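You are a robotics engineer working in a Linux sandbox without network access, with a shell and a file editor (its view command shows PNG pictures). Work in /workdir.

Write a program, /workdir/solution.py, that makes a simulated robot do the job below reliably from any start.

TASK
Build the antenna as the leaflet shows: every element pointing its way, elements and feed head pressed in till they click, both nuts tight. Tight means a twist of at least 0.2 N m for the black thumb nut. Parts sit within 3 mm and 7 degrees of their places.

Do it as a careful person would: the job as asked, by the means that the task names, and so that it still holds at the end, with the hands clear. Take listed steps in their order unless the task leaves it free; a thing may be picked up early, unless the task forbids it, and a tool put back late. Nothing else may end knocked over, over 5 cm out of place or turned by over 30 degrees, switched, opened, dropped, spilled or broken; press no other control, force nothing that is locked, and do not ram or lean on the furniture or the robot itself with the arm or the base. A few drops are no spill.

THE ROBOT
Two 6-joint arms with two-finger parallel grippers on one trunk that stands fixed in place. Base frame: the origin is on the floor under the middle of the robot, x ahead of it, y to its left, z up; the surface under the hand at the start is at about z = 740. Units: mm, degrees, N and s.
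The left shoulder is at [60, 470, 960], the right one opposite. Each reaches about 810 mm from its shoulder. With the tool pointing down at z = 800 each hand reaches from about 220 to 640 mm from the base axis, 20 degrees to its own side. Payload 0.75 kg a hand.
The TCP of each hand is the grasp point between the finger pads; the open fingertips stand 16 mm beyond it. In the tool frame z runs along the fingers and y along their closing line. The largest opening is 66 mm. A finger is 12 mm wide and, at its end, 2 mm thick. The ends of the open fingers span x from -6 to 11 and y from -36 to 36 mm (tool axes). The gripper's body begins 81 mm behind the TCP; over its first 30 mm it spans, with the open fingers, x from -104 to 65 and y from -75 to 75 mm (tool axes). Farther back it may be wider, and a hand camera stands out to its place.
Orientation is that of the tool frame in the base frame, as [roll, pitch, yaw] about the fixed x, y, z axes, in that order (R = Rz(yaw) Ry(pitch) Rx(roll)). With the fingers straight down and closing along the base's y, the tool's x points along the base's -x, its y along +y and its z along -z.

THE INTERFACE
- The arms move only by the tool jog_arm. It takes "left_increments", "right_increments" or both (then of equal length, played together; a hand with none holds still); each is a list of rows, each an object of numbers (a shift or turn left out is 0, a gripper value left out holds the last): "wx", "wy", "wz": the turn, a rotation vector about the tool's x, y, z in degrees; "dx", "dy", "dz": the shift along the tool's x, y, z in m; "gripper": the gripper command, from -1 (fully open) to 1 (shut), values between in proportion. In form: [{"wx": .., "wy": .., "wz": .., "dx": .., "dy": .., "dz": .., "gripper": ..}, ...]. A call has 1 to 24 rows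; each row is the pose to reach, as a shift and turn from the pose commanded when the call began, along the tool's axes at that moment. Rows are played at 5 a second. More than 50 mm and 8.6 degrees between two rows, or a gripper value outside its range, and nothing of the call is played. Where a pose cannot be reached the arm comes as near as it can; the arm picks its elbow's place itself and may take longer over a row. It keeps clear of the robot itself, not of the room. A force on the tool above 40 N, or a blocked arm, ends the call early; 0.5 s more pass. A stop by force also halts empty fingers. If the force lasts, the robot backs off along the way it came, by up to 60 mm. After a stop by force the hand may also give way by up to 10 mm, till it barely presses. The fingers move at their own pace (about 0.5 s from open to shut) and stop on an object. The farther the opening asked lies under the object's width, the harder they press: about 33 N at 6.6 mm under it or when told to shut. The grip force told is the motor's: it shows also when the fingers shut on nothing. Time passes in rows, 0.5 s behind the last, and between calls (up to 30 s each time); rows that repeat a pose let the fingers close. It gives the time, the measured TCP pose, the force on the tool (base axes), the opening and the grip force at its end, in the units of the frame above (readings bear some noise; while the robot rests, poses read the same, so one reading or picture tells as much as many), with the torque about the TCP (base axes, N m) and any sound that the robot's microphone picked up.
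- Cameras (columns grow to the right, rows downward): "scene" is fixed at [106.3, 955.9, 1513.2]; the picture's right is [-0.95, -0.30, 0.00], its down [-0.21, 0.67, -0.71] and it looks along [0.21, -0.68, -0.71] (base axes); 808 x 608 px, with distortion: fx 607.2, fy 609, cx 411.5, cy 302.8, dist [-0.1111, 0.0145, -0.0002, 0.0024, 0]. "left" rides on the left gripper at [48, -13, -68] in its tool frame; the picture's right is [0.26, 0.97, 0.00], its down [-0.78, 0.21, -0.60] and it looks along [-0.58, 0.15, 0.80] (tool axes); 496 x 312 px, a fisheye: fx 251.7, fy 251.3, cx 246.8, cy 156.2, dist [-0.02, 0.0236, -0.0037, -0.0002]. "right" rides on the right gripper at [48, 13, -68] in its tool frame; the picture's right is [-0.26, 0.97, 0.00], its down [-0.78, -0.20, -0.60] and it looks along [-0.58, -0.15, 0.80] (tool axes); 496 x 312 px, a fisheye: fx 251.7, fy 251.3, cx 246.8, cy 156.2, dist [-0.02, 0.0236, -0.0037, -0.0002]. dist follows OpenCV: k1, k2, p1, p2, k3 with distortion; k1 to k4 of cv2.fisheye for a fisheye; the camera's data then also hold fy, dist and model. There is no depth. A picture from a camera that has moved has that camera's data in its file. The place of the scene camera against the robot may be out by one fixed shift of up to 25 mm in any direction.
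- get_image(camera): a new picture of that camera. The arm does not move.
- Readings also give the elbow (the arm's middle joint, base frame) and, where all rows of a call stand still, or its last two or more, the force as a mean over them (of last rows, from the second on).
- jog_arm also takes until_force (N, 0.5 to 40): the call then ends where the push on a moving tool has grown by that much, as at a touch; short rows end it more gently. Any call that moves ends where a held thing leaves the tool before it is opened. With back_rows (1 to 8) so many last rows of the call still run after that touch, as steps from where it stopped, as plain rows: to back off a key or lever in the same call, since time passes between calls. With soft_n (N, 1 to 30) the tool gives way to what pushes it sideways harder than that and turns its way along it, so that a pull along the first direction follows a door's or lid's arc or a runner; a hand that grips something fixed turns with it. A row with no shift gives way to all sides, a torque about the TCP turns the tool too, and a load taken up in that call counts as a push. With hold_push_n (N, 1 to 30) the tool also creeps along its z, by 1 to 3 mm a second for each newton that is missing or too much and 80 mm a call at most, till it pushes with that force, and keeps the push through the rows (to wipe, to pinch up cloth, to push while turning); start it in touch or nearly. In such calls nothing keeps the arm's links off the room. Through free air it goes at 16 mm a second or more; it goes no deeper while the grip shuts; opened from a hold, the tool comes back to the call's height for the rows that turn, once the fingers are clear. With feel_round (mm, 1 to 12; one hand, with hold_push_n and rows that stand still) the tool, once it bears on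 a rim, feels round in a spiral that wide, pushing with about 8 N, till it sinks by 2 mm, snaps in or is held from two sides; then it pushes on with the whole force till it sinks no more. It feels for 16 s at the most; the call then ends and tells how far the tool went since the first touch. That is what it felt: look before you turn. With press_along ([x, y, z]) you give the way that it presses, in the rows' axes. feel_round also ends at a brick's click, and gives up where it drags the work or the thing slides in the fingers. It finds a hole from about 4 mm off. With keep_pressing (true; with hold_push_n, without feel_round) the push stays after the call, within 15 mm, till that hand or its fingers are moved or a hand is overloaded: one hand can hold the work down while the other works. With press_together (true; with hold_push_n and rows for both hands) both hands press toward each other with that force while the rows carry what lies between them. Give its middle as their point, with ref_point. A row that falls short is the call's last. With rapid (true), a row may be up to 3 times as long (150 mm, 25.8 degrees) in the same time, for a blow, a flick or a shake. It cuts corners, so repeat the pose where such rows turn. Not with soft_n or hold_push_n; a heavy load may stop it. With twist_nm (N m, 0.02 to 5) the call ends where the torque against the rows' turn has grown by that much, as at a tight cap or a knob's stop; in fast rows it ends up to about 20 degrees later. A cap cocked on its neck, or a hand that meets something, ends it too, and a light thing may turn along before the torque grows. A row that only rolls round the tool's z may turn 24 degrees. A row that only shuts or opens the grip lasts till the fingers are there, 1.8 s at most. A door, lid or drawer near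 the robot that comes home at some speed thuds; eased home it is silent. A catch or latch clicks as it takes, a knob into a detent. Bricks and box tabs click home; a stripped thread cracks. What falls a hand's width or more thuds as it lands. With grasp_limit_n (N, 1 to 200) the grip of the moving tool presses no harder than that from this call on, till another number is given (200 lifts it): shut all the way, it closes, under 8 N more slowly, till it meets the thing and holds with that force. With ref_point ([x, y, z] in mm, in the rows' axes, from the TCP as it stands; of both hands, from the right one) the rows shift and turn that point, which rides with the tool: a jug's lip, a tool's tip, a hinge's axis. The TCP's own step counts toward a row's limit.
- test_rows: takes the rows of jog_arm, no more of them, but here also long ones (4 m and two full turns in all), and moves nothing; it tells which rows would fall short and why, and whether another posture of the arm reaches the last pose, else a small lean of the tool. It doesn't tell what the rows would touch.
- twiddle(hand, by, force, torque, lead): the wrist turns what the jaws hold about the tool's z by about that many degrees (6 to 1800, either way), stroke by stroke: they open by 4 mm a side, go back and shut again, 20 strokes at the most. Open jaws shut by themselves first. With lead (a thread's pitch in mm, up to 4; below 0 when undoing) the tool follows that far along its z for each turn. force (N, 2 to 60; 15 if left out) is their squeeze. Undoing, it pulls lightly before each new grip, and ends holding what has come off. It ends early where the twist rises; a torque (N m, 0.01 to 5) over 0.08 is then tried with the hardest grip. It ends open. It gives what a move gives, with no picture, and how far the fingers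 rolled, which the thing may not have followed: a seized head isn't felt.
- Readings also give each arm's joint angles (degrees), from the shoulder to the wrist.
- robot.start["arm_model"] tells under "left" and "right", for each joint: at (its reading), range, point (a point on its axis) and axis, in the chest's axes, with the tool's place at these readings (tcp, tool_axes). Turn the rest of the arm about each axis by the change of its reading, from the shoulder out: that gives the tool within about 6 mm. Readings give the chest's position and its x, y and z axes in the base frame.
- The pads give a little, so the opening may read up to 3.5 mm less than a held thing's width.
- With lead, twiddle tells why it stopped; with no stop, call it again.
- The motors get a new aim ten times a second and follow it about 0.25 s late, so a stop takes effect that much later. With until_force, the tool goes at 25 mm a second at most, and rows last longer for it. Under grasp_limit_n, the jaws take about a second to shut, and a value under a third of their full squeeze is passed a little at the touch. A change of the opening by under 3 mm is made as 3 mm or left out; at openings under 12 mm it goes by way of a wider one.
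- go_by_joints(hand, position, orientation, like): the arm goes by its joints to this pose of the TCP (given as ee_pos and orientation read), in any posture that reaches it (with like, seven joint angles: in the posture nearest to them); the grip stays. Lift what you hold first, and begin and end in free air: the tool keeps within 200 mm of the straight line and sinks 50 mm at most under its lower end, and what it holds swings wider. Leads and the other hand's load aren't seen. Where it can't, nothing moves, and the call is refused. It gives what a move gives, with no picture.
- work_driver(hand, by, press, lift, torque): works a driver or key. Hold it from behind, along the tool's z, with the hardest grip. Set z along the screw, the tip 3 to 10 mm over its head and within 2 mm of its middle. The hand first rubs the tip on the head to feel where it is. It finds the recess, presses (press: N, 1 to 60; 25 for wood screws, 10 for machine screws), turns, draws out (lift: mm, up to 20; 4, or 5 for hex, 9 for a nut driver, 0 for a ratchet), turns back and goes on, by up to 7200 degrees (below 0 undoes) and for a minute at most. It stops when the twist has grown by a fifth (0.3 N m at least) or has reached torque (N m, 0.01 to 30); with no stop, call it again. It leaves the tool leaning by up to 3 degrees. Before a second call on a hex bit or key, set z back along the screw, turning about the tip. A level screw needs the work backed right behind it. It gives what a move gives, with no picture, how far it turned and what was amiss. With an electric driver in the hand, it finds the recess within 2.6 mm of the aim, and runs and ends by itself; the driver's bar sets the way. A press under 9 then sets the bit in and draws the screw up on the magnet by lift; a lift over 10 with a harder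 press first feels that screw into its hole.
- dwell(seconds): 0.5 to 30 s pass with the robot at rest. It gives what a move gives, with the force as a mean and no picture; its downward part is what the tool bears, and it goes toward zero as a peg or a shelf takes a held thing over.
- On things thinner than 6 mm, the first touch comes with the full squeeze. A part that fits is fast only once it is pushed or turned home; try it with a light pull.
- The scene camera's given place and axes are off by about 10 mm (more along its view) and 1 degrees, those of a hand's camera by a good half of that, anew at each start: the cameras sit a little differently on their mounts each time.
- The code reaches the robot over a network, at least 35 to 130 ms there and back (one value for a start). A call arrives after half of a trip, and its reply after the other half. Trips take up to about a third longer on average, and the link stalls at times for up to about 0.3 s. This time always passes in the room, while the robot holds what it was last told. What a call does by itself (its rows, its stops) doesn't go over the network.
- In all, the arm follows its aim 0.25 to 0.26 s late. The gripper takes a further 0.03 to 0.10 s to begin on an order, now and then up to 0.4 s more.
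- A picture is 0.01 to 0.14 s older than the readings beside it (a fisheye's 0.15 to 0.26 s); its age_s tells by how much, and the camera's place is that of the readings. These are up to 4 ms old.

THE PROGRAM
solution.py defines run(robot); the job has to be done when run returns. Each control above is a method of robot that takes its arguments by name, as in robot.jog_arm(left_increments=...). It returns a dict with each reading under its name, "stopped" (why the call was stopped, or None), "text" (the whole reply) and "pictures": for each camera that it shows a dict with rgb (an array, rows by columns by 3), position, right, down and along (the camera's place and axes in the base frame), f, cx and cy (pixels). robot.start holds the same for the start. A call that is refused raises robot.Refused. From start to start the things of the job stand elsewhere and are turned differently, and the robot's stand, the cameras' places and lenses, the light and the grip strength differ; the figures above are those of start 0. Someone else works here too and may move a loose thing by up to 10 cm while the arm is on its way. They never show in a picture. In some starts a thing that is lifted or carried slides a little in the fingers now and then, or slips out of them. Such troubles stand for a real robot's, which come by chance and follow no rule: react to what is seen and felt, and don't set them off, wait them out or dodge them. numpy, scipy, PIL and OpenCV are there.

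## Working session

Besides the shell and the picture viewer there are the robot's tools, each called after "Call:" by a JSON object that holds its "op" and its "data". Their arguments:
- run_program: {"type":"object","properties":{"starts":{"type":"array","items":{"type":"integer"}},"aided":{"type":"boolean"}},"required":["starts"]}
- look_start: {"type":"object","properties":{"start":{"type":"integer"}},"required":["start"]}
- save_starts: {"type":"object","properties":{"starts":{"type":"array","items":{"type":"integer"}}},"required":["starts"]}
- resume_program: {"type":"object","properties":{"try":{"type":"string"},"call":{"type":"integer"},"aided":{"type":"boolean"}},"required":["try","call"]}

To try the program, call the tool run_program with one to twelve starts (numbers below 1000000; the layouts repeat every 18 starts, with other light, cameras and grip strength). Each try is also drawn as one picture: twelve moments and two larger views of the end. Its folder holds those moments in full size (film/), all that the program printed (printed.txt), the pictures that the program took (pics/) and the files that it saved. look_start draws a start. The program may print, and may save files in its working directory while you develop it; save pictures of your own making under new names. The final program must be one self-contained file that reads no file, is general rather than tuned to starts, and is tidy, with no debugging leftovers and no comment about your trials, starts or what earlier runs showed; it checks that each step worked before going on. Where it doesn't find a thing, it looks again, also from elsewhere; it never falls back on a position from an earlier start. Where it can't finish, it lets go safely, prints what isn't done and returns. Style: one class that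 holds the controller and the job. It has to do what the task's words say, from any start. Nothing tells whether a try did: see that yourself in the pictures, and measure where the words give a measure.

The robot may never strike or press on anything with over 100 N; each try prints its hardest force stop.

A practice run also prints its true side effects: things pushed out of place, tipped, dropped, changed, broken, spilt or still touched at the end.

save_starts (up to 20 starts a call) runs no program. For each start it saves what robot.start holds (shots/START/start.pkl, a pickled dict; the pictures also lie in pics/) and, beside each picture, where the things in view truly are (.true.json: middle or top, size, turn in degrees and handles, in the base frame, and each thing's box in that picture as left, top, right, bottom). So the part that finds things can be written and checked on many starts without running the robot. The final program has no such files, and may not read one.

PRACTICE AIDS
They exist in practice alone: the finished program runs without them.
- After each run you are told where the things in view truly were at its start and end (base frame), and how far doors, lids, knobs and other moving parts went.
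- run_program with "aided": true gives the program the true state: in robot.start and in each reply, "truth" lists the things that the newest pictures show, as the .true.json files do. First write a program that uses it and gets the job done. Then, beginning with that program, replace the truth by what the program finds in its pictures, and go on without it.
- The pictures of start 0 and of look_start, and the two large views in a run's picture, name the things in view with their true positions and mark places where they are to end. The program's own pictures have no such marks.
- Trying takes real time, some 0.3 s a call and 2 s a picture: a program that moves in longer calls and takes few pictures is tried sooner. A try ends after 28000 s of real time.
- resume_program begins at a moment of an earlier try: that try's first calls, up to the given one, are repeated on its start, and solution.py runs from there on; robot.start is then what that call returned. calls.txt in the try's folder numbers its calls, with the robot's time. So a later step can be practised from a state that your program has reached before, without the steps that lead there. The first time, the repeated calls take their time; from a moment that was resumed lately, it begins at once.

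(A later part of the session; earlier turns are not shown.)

View /workdir/runs/057_start167/film.png

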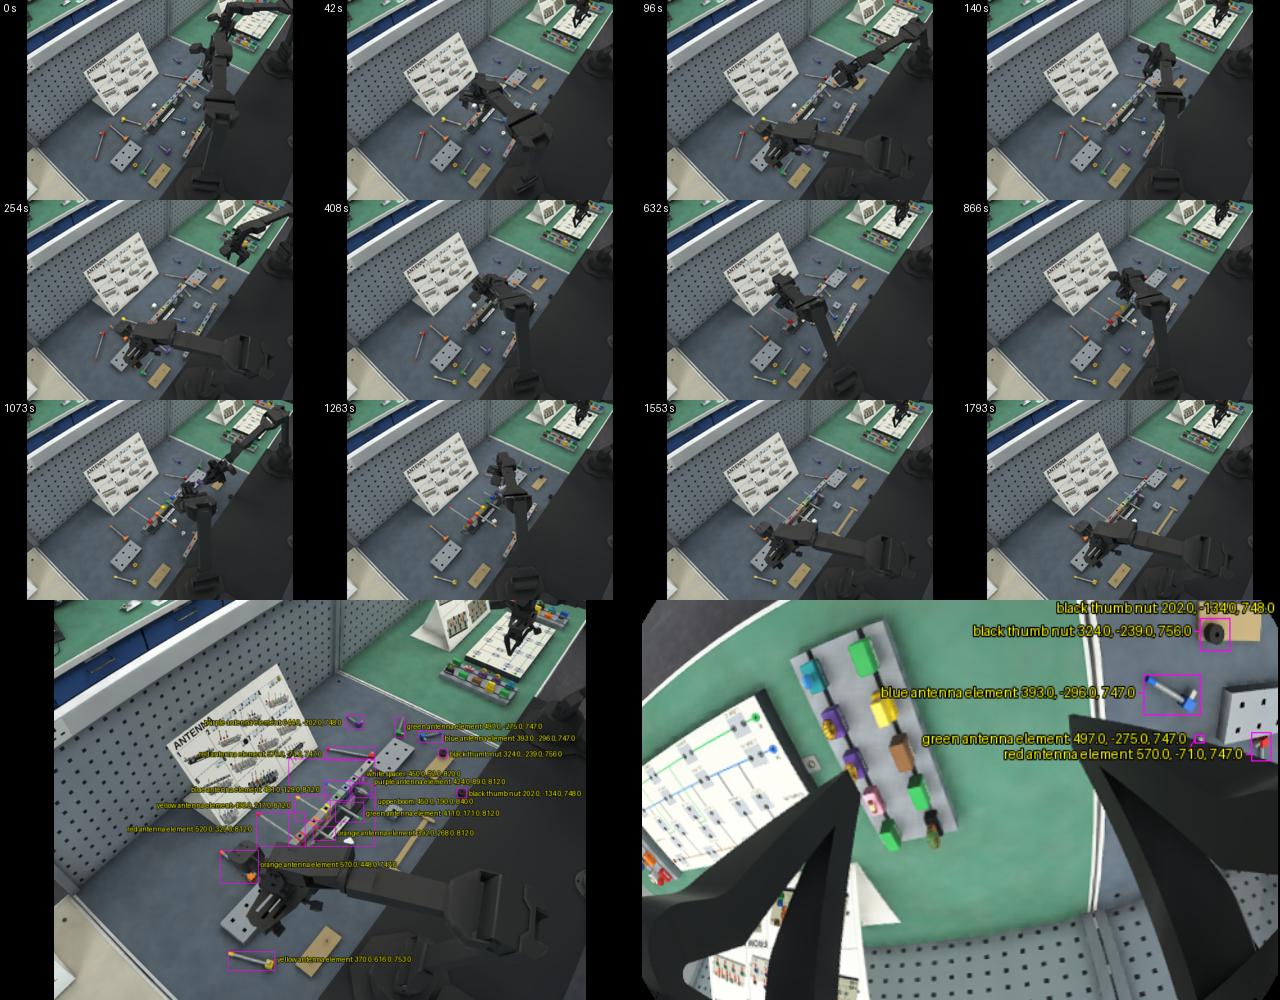

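```bash
cd /workdir; wc -l src/*.py; cat src/i_look.py
```

```text
    88 src/a_geo.py
    91 src/b_shape.py
   135 src/c_models.py
   154 src/d_see.py
    95 src/e_kin.py
   246 src/f_find.py
   191 src/g_plan.py
   208 src/h_ctl.py
   371 src/i_look.py
   171 src/j_route.py
   422 src/k_skill.py
   168 src/l_job.py
  2340 total

    # ------------------------------------------------------------ looking

    def screens(self, *apart):
        """The known things, as what may hide others."""
        return [(thing.shape, thing.pose, .5) for thing in self.things if thing.pose is not None and thing not in apart]

    def pose_view(self, view):
        """Gives a view its camera's place and its finger mask, by the present calibration."""
        arm = self.arms[view.side < 0]
        view.pose = grip_pose(arm.side, view.readings, arm.errors) @ to_pose(arm.errors[9:]) @ arm.mount
        if arm.gain is not None:
            if view.opening not in arm.masks:
                arm.masks[view.opening] = finger_mask(view, arm.mount, view.opening)
            view.gain, view.mask = arm.gain, arm.masks[view.opening]
        return view

    def look(self, arm):
        self.read(self.robot.dwell(seconds=.5))
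        view = make_view(self.robot.get_image(camera=arm.name)['pictures'][arm.name])
        view.side, view.readings, view.opening = arm.side, arm.readings, round(arm.opening)
        return self.pose_view(view)

    def vantage(self, arm, target, reach, like, *apart):
        """A pose of the hand, turned much as like is, from which its camera sees a point at that reach; and its cost."""
        yaw, pitch, roll, stretch = (axis.ravel() for axis in np.meshgrid(
            (0, -20, 20, -45, 45, -90, 90, -135, 135, 180), (0, -15, 15, -30, 30), (0, -15, 15, -30, 30), (1, 1.25, 1.6)))
        aims = apply(arm.mount, np.outer(reach * stretch, unit(np.array([0, -.3, 1]))))
        poses = move(*target) @ turn('y', pitch) @ turn('x', roll) @ turn('z', yaw) @ placed(like, 0) @ move(*-aims.T)
        costs = abs(yaw) / 40 + np.hypot(pitch, roll) / 15 + 8 * (stretch - 1) + strain(arm, poses)
        points = self.surroundings(arm, hands=False)
        screens = [(shape, inv(pose)) for shape, pose, _ in self.screens(arm.load, *apart)]

        def trouble(index):
            eye = apply(poses[index], arm.mount[:3, 3])
            hidden = any(entry(shape, apply(local, eye), apply(local, [target]))[0] < .93 for shape, local in screens)
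            return crowding(self.room(arm, poses[index], points), 14, 16) + 3 * hidden
        cost, index = cheapest(costs, trouble, 150)
        return cost, None if index is None else poses[index]

    def look_at(self, arms, target, reach, like, *apart):
        """A view of a point by whichever of the arms has the best one, in a list that is empty if none has any."""
        options = [(*self.vantage(arm, target, reach, like, *apart), arm) for arm in arms]
        _, pose, arm = min(options, key=lambda option: option[0] + 3 * (option[2].load is not None) + option[2].parked)
        if pose is None:
            return []
        self.park(self.other(arm))
        self.travel(arm, pose, None if arm.load else OPEN)
        return [self.look(arm)]

    def sight_boom(self, view):
        """Finds the lower boom in a view and takes that into the calibration."""
        arm, boom = self.arms[view.side < 0], self.boom
        reach = 40 if not arm.sightings else 24 if len(arm.sightings) < 4 else 12
        result = seek(self.pose_view(view), boom.shape, boom.pose, reach, [10, 10, 10, 3, 3, 3])
        if result.score > .45 and result.count > 110:
            root = np.linalg.cholesky(result.knowledge + 1e-6 * np.eye(6)).T
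            arm.sightings.append((view.readings, inv(view.pose) @ result.pose, root))
            boom.pose = calibrate(self.arms, boom.pose)

    def seat_camera(self, arm, views):
        """Finds how a camera sits on its hand, from what stays the same in its views: the open fingers."""
        still = Record(**vars(views[0]))
        still.image, still.gain = (np.median([getattr(view, name) for view in views], 0).astype(np.float32)
                                   for name in ('image', 'gain'))
        still.pose, still.mask = arm.mount, np.full_like(still.mask, 1e9)
        mount, score = find_mount(still, arm.opening)
        if score > .6:
            arm.mount, arm.gain, arm.masks = mount, still.gain, {}
        return score > .6

    def find_lower_boom(self):
        """Looks along the bench from above until the views agree on where the colour bands of the lower boom show.
        Its stand is toward the back, while the upper boom, which looks much the same, may lie before it."""
        left, views, finds = self.arms[0], [], []
        for x, y, yaw in ((380, 200, 0), (450, 330, 0), (450, 180, 0), (380, 360, 0), (420, 80, 20), (420, 460, 0), (300, 260, -20)):
            self.travel(left, move(x, y, TABLE + 250) @ turn('z', yaw) @ DOWN, OPEN)
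            views.append(self.look(left))
            pose, bands = band_pose(views[-1:], BOOM_TOP, lambda poses: poses[:, 1, 1] > .95)
            finds.append((max(0, bands + min(0, pose[0, 3] - 420) / 8), pose))
            support = [own / 10 + sum(score for score, other in finds if gap(pose, other)[0] < 70) for own, pose in finds]
            if len(views) > 2 and max(support) > 9:
                self.boom.pose = finds[np.argmax(support)][1]
                return views
        raise RuntimeError('the lower boom is not to be seen')

    def calibrate_arms(self):
        """Shows the lower boom to each hand's camera from several sides, and learns how arms and cameras are off."""
        for arm in self.arms:
            arm.errors, arm.sightings = USUAL_ERRORS, []
        self.read(self.reply)
        self.park(self.arms[1])
        views = self.find_lower_boom()
        slants = ((0, 0, 0, 250), (0, 15, 25, 200), (70, 0, -15, 210), (165, 25, 0, 240), (-65, -10, 0, 210), (-15, -30, 0, 200),
                  (0, -10, -30, 200))
        for arm, places in zip(self.arms, ((150, 230, 200, 150, 70, 110, 60), (250, 270, 240, 260, 290, 230, 280))):
            for attempt in range(3):
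                for place, (yaw, pitch, roll, reach) in zip(places, slants):
                    like = turn('y', pitch) @ turn('x', roll * arm.side * -1) @ turn('z', yaw * arm.side + 20 * attempt) @ DOWN
                    views += self.look_at([arm], apply(self.boom.pose, (0, -place, 0)), reach + 25, like)
                own = [view for view in views if view.side == arm.side]
                arm.sightings = []
                if self.seat_camera(arm, own):
                    for view in own:
                        self.sight_boom(view)
                if len(arm.sightings) >= 5:
                    break
            else:
                raise RuntimeError(f'the {arm.name} camera does not make out the lower boom')
        return views

    def stations(self, yaw=0.):
        """Views that cover the bench, one after the other."""
        for row, y in enumerate(np.linspace(BENCH[1][1] - 90, BENCH[1][0] + 90, 7)):
            for x in (-150, 90)[::1 if row % 2 else -1]:
                target = apply(self.boom.pose, (x, y, FLOOR))
                yield from self.look_at(self.arms, target, 320, turn('z', yaw) @ DOWN)

    def find_fixtures(self, views):
        """Finds the leaflet, the racks, the trays and the like, to keep clear of them."""
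        self.add('stand', stand(), 'white', self.boom.pose)
        self.add('base plate', base_plate(), 'black', self.boom.pose)
        screens, area = self.screens(), BENCH + self.boom.pose[:2, 3:]
        board = leaflet()
        plan = plan_view(views, [(area[0, 1] - 160, area[0, 1] + 40), area[1]], TABLE, screens)
        guess = outline_poses(plan, board, np.arange(-15, 15, .5), 1)[0]
        near = nearest_views(views, apply(guess, (20, 0, 30)), [], 6)
        self.add('leaflet', board, 'many', fit(near, board, guess, [8, 8, .1, .1, 10, 2], screens, (8, 5, 3, 2)).pose)
        self.detect(views, [True])
        screens, upper = self.screens(), next(thing for thing in self.things if thing.kind == 'upper boom')
        plans = {height: plan_view(views, area, TABLE + height, screens) for height in (8, 20)}
        for kind, (shape, paint, height, count) in fixtures().items():
            guesses = outline_poses(plans[8 if height < 10 else 20], shape, np.arange(-45, 45, 2.), count + 5)
            if kind == 'rest' and upper.pose is not None:
                guesses += [frame(apply(upper.pose, upper.shape.middle + [0, y, 0]), (0, 0, 1), np.cross(upper.pose[:3, 1], (0, 0, 1)))
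                            for y in range(-60, 61, 8)]
            finds, top = [], shape.cloud[shape.cloud[:, 2] > -.1]
            for guess in guesses:
                near = nearest_views(views, guess[:3, 3], [], 5)
                result = fit(near, shape, placed(guess, (*guess[:2, 3], TABLE + height)), [4, 4, 1, .3, .3, 3], screens)
                shares = paint_share(near, apply(result.pose, top), paint, screens)
                finds += [result] * int(result.score > .3 and (shares > .6).sum() > (shares < .2).sum())
            taken = []
            for result in sorted(finds, key=merit, reverse=True):
                if len(taken) < count and self.vacant(apply(result.pose, top[::20]), taken).all():
                    taken.append(self.add(kind, shape, paint, result.pose))

    def vacant(self, points, others=None):
        """Which points lie over the bench, before the leaflet and outside some things (all known ones unless told)."""
        flat = points.reshape(-1, 3)
        local = apply(inv(self.boom.pose), flat)[:, :2]
        free = ((local > np.array(BENCH)[:, 0]) & (local < np.array(BENCH)[:, 1])).all(1)
        for thing in self.things:
            if thing.kind == 'leaflet':
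                local = apply(inv(thing.pose), flat)
                free &= (local[:, 0] < 0) | (abs(local[:, 1]) > 220)
            elif thing.pose is not None and free.any() and (others is None or thing in others):
                free[free] = distance(thing.shape, apply(inv(thing.pose), flat[free])) > 3
        return free.reshape(points.shape[:-1])

    def candidates(self, views, thing, highest):
        """Fits of a part at all the places in the views where it might be."""
        def masks(*paints):
            return [(other.shape, other.pose, 1.5) for other in self.things
                    if other.pose is not None and (other.paint in paints or other.kind == 'element')]
        screens = self.screens()
        if thing.kind == 'upper boom':
            pose = band_pose(views, TABLE + 25, lambda poses: self.vacant(apply(poses, thing.shape.middle + [0, 0, 8])),
                             masks('many'))[0]
            near = nearest_views(views, apply(pose, thing.shape.middle), [], 6)
            return [best_fit(near, thing.shape, pose @ thing.alike, [6, 6, 6, 3, 8, 3], screens, 6)]
        points = meeting_points(views, thing.paint, masks('many', thing.paint), self.vacant, highest)
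        if thing.paint == 'white':
            points += meeting_points(views, 'bright white', masks('many'), self.vacant, highest)
            points += [apply(other.pose, (0, 0, 11)) for other in self.things if other.kind == 'holder']
        if thing.last_seen is not None:
            points += [self.target(step)[:3, 3] for step in self.steps if step.begun and not step.done and step.kind == thing.kind]
        return [find_part(views, thing, point, screens) for index, point in enumerate(points)
                if all(norm(point - earlier) > 4 for earlier in points[:index])]

    def missing(self):
        return [thing for thing in self.things if thing.pose is None]

    def detect(self, views, sizes=(True, False), highest=62):
        """Looks in the views for the parts whose places are not known. The large one and the best fits are dealt out first."""
        for large in sizes:
            sorts = {(thing.kind, thing.paint): thing for thing in self.missing() if (thing.kind == 'upper boom') == large}
            finds = [(result, sort) for sort, thing in sorts.items() for result in self.candidates(views, thing, highest)]
            for result, sort in sorted(finds, key=lambda find: -find[0].score * find[0].count / (find[0].count + 10)):
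                thing = next((thing for thing in self.missing() if (thing.kind, thing.paint) == sort), None)
                needed = .42 if result.pose[2, 3] < TABLE + 45 else .55
                if (thing and result.score > needed and result.count > 20
                        and self.vacant(apply(result.pose, thing.shape.bounds[0, 1] * (.8, 0, 0)))):
                    near = nearest_views(views, apply(result.pose, thing.shape.middle), [], 5)
                    screens = screens_before(near, apply(result.pose, thing.shape.cloud), self.screens())
                    thing.pose = self.resting_fit(near, thing, result.pose, screens).pose

    def bedded(self, thing, pose, near=6):
        """A part's pose, set down onto what the part lies on if that is near."""
        points = apply(pose, thing.shape.cloud)
        drop = points[:, 2].min() - TABLE
        if thing.kind == 'upper boom' and drop > 4:     # its rest hardly shows under it
            drop -= 8
        for other in self.things:
            if other.kind in ('tray', 'rest', 'rack', 'holder', 'base plate'):
                top = headroom(other.shape, other.pose) + TABLE + np.ptp(other.shape.corners[:, 2])
                over = distance(other.shape, apply(inv(other.pose), points * [1, 1, 0] + [0, 0, top - 2])) < -1
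                drop = (points[over, 2] - top).min(initial=drop)
        return move(z=-drop) @ pose if abs(drop) < near else pose

    def resting_fit(self, views, thing, rough, screens):
        """Refines a pose of a part that lies on something: flat on a face, unless the views clearly say otherwise."""
        size, middle = np.ptp(thing.shape.corners, axis=0), apply(rough, thing.shape.middle)
        along = rough[:3, size.argmax()] * (size.max() > 50)
        faces = np.vstack([rough[:3, :3].T, -rough[:3, :3].T])
        swing = np.cross(faces[faces[:, 2].argmax()], unit([0, 0, 1] - along * along[2]))
        flat = placed(to_pose(np.r_[0, 0, 0, unit(swing) * np.degrees(np.arcsin(norm(swing)))]), middle) @ move(*-middle) @ rough
        about = frame(middle, (0, 0, 1), along + [1e-3, 0, 0])
        flat, free = (fit(views, thing.shape, self.bedded(thing, pose), [4, 4, 1, *tilts, 6], screens, (4, 2, 1.5), pose, about)
                      for pose, tilts in ((flat, (.3, 3 if along.any() else .3)), (rough, (4, 4))))
        return clearly_best(flat, free)

    def survey(self):
        views, more = self.calibrate_arms(), list(self.stations())
        for view in more:
            self.sight_boom(view)
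        views = [self.pose_view(view) for view in views + more]
        self.read(self.reply)
        if all(thing.kind != 'leaflet' for thing in self.things):
            self.find_fixtures(views)
        self.detect(views)
        for yaw in (70, -70):
            if self.missing():
                views += self.stations(yaw)
                self.detect(views)

    @staticmethod
    def lose(thing):
        if thing.pose is not None:
            thing.last_seen, thing.pose, thing.plainness = apply(thing.pose, thing.shape.middle), None, 0.

    def revise(self, views):
        """Forgets the places of those loose parts that the views speak against."""
        for thing in self.things:
            if thing.loose and thing.pose is not None and not self.holder(thing):
                screens = self.screens(thing)
                near = nearest_views(views, apply(thing.pose, thing.shape.middle), screens, 3)
                result = fit(near, thing.shape, thing.pose, [2] * 6, screens, (4, 2, 1.5))
                if result.count > 40 and result.score < .3:
                    self.lose(thing)

    def search(self, thing, views=()):
        """Looks for a part: in the views at hand, round the place where it was, and then all over the bench."""
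        def more_views():
            for yaw, pitch, roll in ((0, 0, 0), (20, -20, 20), (-60, 10, -20), (170, 15, 10)) * (thing.last_seen is not None):
                like = turn('y', pitch) @ turn('x', roll) @ turn('z', yaw) @ DOWN
                yield self.look_at(self.arms, np.r_[thing.last_seen[:2], TABLE + 20], 300, like)
            for yaw in (0, 70, -70):
                yield list(self.stations(yaw + 30 * thing.vain_searches))
                for other in self.things:
                    if other.loose and other.paint == thing.paint and not self.holder(other):
                        self.lose(other)
        if thing.vain_searches < 2:
            views = list(views)
            for fresh in more_views():
                views += fresh
                if len(views) > 1:
                    self.revise(views)
                    self.detect(views, highest=140)
                if thing.pose is not None:
                    return
        thing.vain_searches += 1
        raise RuntimeError(f'the {thing.name} is not to be found')

    def confirm(self, thing, views):
        """Refines the pose of a part on the bench. Tells whether it lies as was thought; if not, it is sought."""
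        before = thing.pose
        screens = screens_before(views, apply(before, thing.shape.cloud), self.screens(thing))
        rough = best_fit(views, thing.shape, before @ thing.alike, [3, 3, 3, 5, 5, 5], screens, 6)
        if rough.score < .65 and thing.kind != 'upper boom':
            rough = clearly_best(rough, find_part(views, thing, before[:3, 3], self.screens(thing)))
        if rough.score < thing.plainness - .1:      # an earlier view has shown better which side is up
            rough = best_fit(views, thing.shape, unrolled(thing, rough.pose), [3, 3, 3, 5, 5, 5], screens, 6)
        result = self.resting_fit(views, thing, rough.pose, screens)
        latest = fit(views[-1:], thing.shape, result.pose, [.5] * 6, screens, (1.5,))
        if result.score < .38 or (latest.count > 15 and latest.score < .25):
            self.lose(thing)
            self.search(thing, views[-1:])
            return False
        thing.pose, thing.plainness = result.pose, max(thing.plainness, result.score)
        far, turned = gap(before, thing.pose)
        return far < 5 and turned < 12

    def load_screens(self, arm, view):
        return self.screens(arm.load) + [(hand_shape(arm.side, round(arm.opening)), arm.pose, .5)] * (view.side != arm.side)

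    def fit_load(self, arm, views, guesses):
        """The best fit, from some guesses, of the part in a hand, as either camera shows it."""
        shape, own = arm.load.shape, views[0].side == arm.side
        spread = [2, .5, 1.2, 1, 3, 1] if own else [2, 2, 2, 5, 4, 1]
        if own and arm.load.kind == 'element':  # seen from within its plane, the bare rod misleads as to its slope
            shape, spread[4] = Record(**{**vars(shape), 'edges': shape.edges[shape.edges[:, 19] != 2]}), .7
        screens = screens_before(views, apply(guesses, shape.cloud[::9]).reshape(-1, 3), self.load_screens(arm, views[0]))
        return max((fit(views, shape, guess, spread, screens, (8, 5, 3, 2, 1.5), about=arm.pose) for guess in guesses), key=merit)

    @staticmethod
    def seat_load(arm, pose):
        """Takes note of how a part sits in a hand, and of whether that grasp will still do to mount it."""
        thing = arm.load
        thing.pose, arm.grasp['pose'] = pose, inv(pose) @ arm.pose
        far, turned = gap(thing.grasps['pose'][thing.grasps['firm']], arm.grasp['pose'])
        arm.grasp['firm'] = arm.misses < 2 and ((far < 5.5) & (turned < 14)).any()

    def measure_load(self, arm, view):
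        """Finds how a part sits in a hand. Tells whether it sits as was thought; if not, it is examined.
        Each examination lowers what is asked of the view."""
        thing, own = arm.load, view.side == arm.side
        swing = slide(view, thing.shape, thing.pose, 14, self.load_screens(arm, view))[1]
        slid = placed(thing.pose, apply(view.pose @ swing @ inv(view.pose), thing.pose[:3, 3]))
        result = clearly_best(*(self.fit_load(arm, [view], pose[None]) for pose in (thing.pose, slid)))
        astray = max(np.divide(gap(thing.pose, result.pose), (3, 5) if own else (8, 12))) / (1 + .6 * arm.examined)
        agreed = astray < 1 and result.score > (.33 if arm.examined else .35 + .2 * astray)
        if agreed:
            self.seat_load(arm, result.pose)
        elif arm.examined < 2:
            self.examine(arm)
            return False
        return True

    def examine(self, arm):
        """Shows a held part to the other hand's camera, which looks at it from two sides: it may have slid or swung
        between the pads. If it is not made out, it is laid down to be sought."""
        thing, other, views = arm.load, self.other(arm), []
        self.park(other)
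        self.travel(arm, move(360, 50 * arm.side, TABLE + 215) @ turn('x', -30 * arm.side) @ DOWN)
        self.check_load(arm)
        for yaw in (20, -20):
            slant = turn('z', yaw * arm.side) @ turn('x', 50 * arm.side) @ DOWN
            self.travel(other, placed(slant, arm.pose[:3, 3]) @ move(*-apply(other.mount, (0, -50, 190))), OPEN)
            views.append(self.look(other))
        self.park(other)
        self.check_load(arm)
        result = self.find_load(arm, views)
        if result.score < .42 or result.count < 30:
            self.empty_hands()
            self.lose(thing)
            raise RuntimeError(f'the {thing.name} did not show in the {arm.name} hand')
        aside = arm.pose[:3, 1] @ (result.pose - thing.pose)[:3, 3]     # ill seen from here, and fixed by the pads
        self.seat_load(arm, move(*-arm.pose[:3, 1] * aside * (abs(aside) < 4)) @ result.pose)
        arm.examined += 1

    def find_load(self, arm, views):
        """The best fit of a held part in the other hand's views, which are first set right by the fingers that hold it."""
        thing, fingers = arm.load, make_shape([(finger_solid(side, arm.opening, (0, 53)), 'black') for side in (1, -1)])
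        seen = fit(views, fingers, arm.pose, [3, 3, 3, .3, .3, .3], [(thing.shape, thing.pose, .5)], (10, 6, 3, 2, 1.5)).pose
        for view in views:
            view.pose = arm.pose @ inv(seen) @ view.pose
        result, screens = self.fit_load(arm, views, thing.pose @ thing.alike), self.load_screens(arm, views[0])
        if result.score < .7:
            poses = slipped_poses(views, thing, arm.pose @ move(z=-4), screens)
            result = clearly_best(result, self.fit_load(arm, views, (poses[:, None] @ thing.alike).reshape(-1, 4, 4)))
        if result.score < .55 and thing.kind != 'upper boom':
            result = clearly_best(result, find_part(views, thing, result.pose[:3, 3], screens))
        likely = self.fit_load(arm, views, unrolled(thing, result.pose))
        return likely if thing.kind == 'upper boom' else clearly_best(likely, result)

    def site(self, view, step):
        """Where a step's place on the antenna appears to lie in a view."""
        base, goal = step.base, step.base.pose @ step.place
        result = fit([view], base.shape, base.pose, [2, 2, 1, .5, .5, .6], self.screens(base), (6, 4, 2, 1.5), about=goal)
        return result.pose @ step.place if result.score > .35 else goal
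```

```bash
cd /workdir; cat src/l_job.py
```

```text
    # ------------------------------------------------------------ the job

    def leaflet_steps(self):
        """What goes where, in the leaflet's order. The rods point to either side in turn, the upper ones against the lower."""
        def add(kind, paint, base, place, skill):
            part = next(thing for thing in self.things if (thing.kind, thing.paint) == (kind, paint)
                        and all(step.part is not thing for step in steps))
            steps.append(Record(number=len(steps), kind=kind, paint=paint, base=base, place=place, skill=skill, part=part,
                                thing=None, begun=False, done=False, proud=THREAD * (kind == 'nut')))
            return part

        def add_elements(base, first):
            for index, (colour, place) in enumerate(zip(COLOURS, SOCKETS)):
                add('element', colour, base, move(0, -place, 8) @ turn('z', first + 180 * index), 'plug_in')

        steps = []
        add_elements(self.boom, 0)
        add('spacer', 'brass', self.boom, move(0, 0, 10), 'slip_on')
        add('spacer', 'white', self.boom, move(0, -FAR_STUD, 10), 'slip_on')
        upper = add('upper boom', 'many', self.boom, move(0, 0, 40), 'slip_on')
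        for stud in (0, FAR_STUD):
            add('nut', 'black', upper, move(0, -stud, NUT_HEIGHT / 2), 'slip_on')
        add_elements(upper, 180)
        add('feed head', 'white', upper, move(0, -FEED_SOCKET, 11), 'plug_in')
        return steps

    def foresee(self, step, whole=True):
        """What it will cost to mount a step's part, or just to pick it up, once the steps before are done."""
        thing, poses = step.part, [thing.pose for thing in self.things]
        if thing.pose is None:
            return HOPELESS
        for earlier in self.steps[:step.number]:
            earlier.part.pose = earlier.base.pose @ earlier.place
        cost = self.route(thing, step.base.pose @ step.place @ thing.same).cost if whole else self.reach_cost(thing)
        for other, pose in zip(self.things, poses):
            other.pose = pose
        return cost

    def allot(self):
        """Of two like parts, gives the earlier step the one that would be harder to get at later on."""
        for early, late in itertools.combinations(self.steps, 2):
            if (early.kind, early.paint) == (late.kind, late.paint):
                costs = []
                for _ in range(2):
                    costs.append(sum(min(self.foresee(step), 45) for step in (early, late)))
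                    early.part, late.part = late.part, early.part
                if costs[1] < costs[0]:
                    early.part, late.part = late.part, early.part

    def make_way(self, step):
        """Brings a step's part within reach, and lays it elsewhere if the growing antenna would bar the way to it."""
        thing = step.part
        if thing.pose is None:
            self.search(thing)
        for _ in range(3):
            if self.reach_cost(thing) < 40 or not self.poke(thing):
                break
        if self.holder(thing) or self.foresee(step, False) > self.reach_cost(thing) + 2.5:
            self.relocate(thing, lambda: self.foresee(step), HOPELESS if self.holder(thing) else self.foresee(step) - 2)

    def choose(self, step):
        """The part for a step: the one in hand or at the place, else a known one, for choice the one allotted to the step.
        Both of two like parts are sought first, as a lost one may be at the place."""
        things = [thing for thing in self.things if thing.loose and (thing.kind, thing.paint) == (step.kind, step.paint)]
        for thing in things:
            if thing.pose is None and not any(map(self.holder, things)):
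                self.manage(self.search, thing)
        things = [thing for thing in things if thing.pose is not None]
        if not things:
            raise RuntimeError(f'there is no {step.part.name} at hand')
        return min(things, key=lambda thing: (not self.holder(thing), self.offset(self.target(step), thing)[0] > 12,
                                              thing is not step.part))

    @staticmethod
    def target(step):
        """Where a step's part is to be when the hand lets go of it."""
        return move(z=step.proud) @ step.base.pose @ step.place

    def mount(self, step):
        """Sets a step's part in its place, unless an earlier try has left it there, and looks whether it is there."""
        thing, goal, step.begun, views = self.choose(step), step.base.pose @ step.place, True, []
        far, turned = gap(self.target(step) @ thing.same, thing.pose)
        there = ((far < 3.5) & (turned < 14)).any() and (self.snapped or step.skill == 'slip_on')
        if self.holder(thing) or not there:
            arm, twisted = self.fetch(thing, goal @ thing.same)
            getattr(self, step.skill)(arm, step, inv(goal) @ twisted)
            views.append(self.look(arm))
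        self.inspect(thing, self.target(step), views)
        thing.loose, step.thing = False, thing

    def carry_out(self, step):
        if step.thing is None or step.thing.loose:
            self.mount(step)
        if step.kind == 'nut':
            self.tighten(step)
        step.done = True

    def inspect(self, thing, goal, views):
        """Checks by sight that a part sits at its place; from more sides if the views at hand leave doubt."""
        for yaw in (0, 70, -70):
            if yaw or not views:
                views = views + self.look_at(self.arms, apply(goal, thing.shape.middle), 200, turn('z', yaw) @ DOWN, thing)
            result = fit(views, thing.shape, goal, [1, 1, 1, 1, 1, 1], self.screens(thing), (4, 2, 1.5))
            if result.count > 12 and result.score > (.45 if yaw else .55):
                thing.pose = result.pose if thing.kind == 'upper boom' else goal
                return
        self.lose(thing)
        raise RuntimeError(f'the {thing.name} is not at its place')

    def recover(self):
        """Draws both hands clear after a mishap, and sees to it that the next try goes another way."""
        if self.tried:
            self.shun(*self.tried, 3)
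        self.tried = None
        for arm in self.arms:
            self.manage(self.check_load, arm)
            if arm.load and self.snapped:
                self.manage(self.release, arm)
        for arm in sorted(self.arms, key=lambda arm: arm.load is not None):
            if not arm.parked and self.room(arm, arm.pose, self.surroundings(arm)) < 10:
                if arm.load:
                    self.manage(self.lift_out, arm)
                else:
                    self.manage(self.line, arm, arm.pose @ move(z=-STANDOFF), min(OPEN, arm.opening + 4))

    @staticmethod
    def manage(action, *arguments):
        """Tells whether an action went well; if not, prints why."""
        try:
            action(*arguments)
            return True
        except (RuntimeError, ValueError) as trouble:
            print(trouble)
            return False

    def attempt(self, action, *arguments, tries=12):
        """Tries an action several times. After a try that came to no move at all, the hands are emptied."""
        for _ in range(tries):
            before = self.reply
            if self.manage(action, *arguments):
                return True
            self.recover()
            if self.reply is before:
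                self.manage(self.empty_hands)
        return False

    def stand_down(self):
        """Lays down what a hand still holds, and takes both hands away."""
        self.attempt(self.empty_hands, tries=3)
        for arm in self.arms:
            self.attempt(self.park, arm, tries=3)

    def build(self):
        if self.attempt(self.survey, tries=4):
            self.allot()
            for step in self.steps:
                self.attempt(self.make_way, step, tries=3)
            for step in self.steps:
                if not self.attempt(self.carry_out, step):
                    break
        self.stand_down()
        undone = [step.part.name for step in self.steps if not step.done]
        print('Not done: ' + ', '.join(undone) if undone else 'The antenna is built.')


def run(robot):
    Antenna(robot).build()
```

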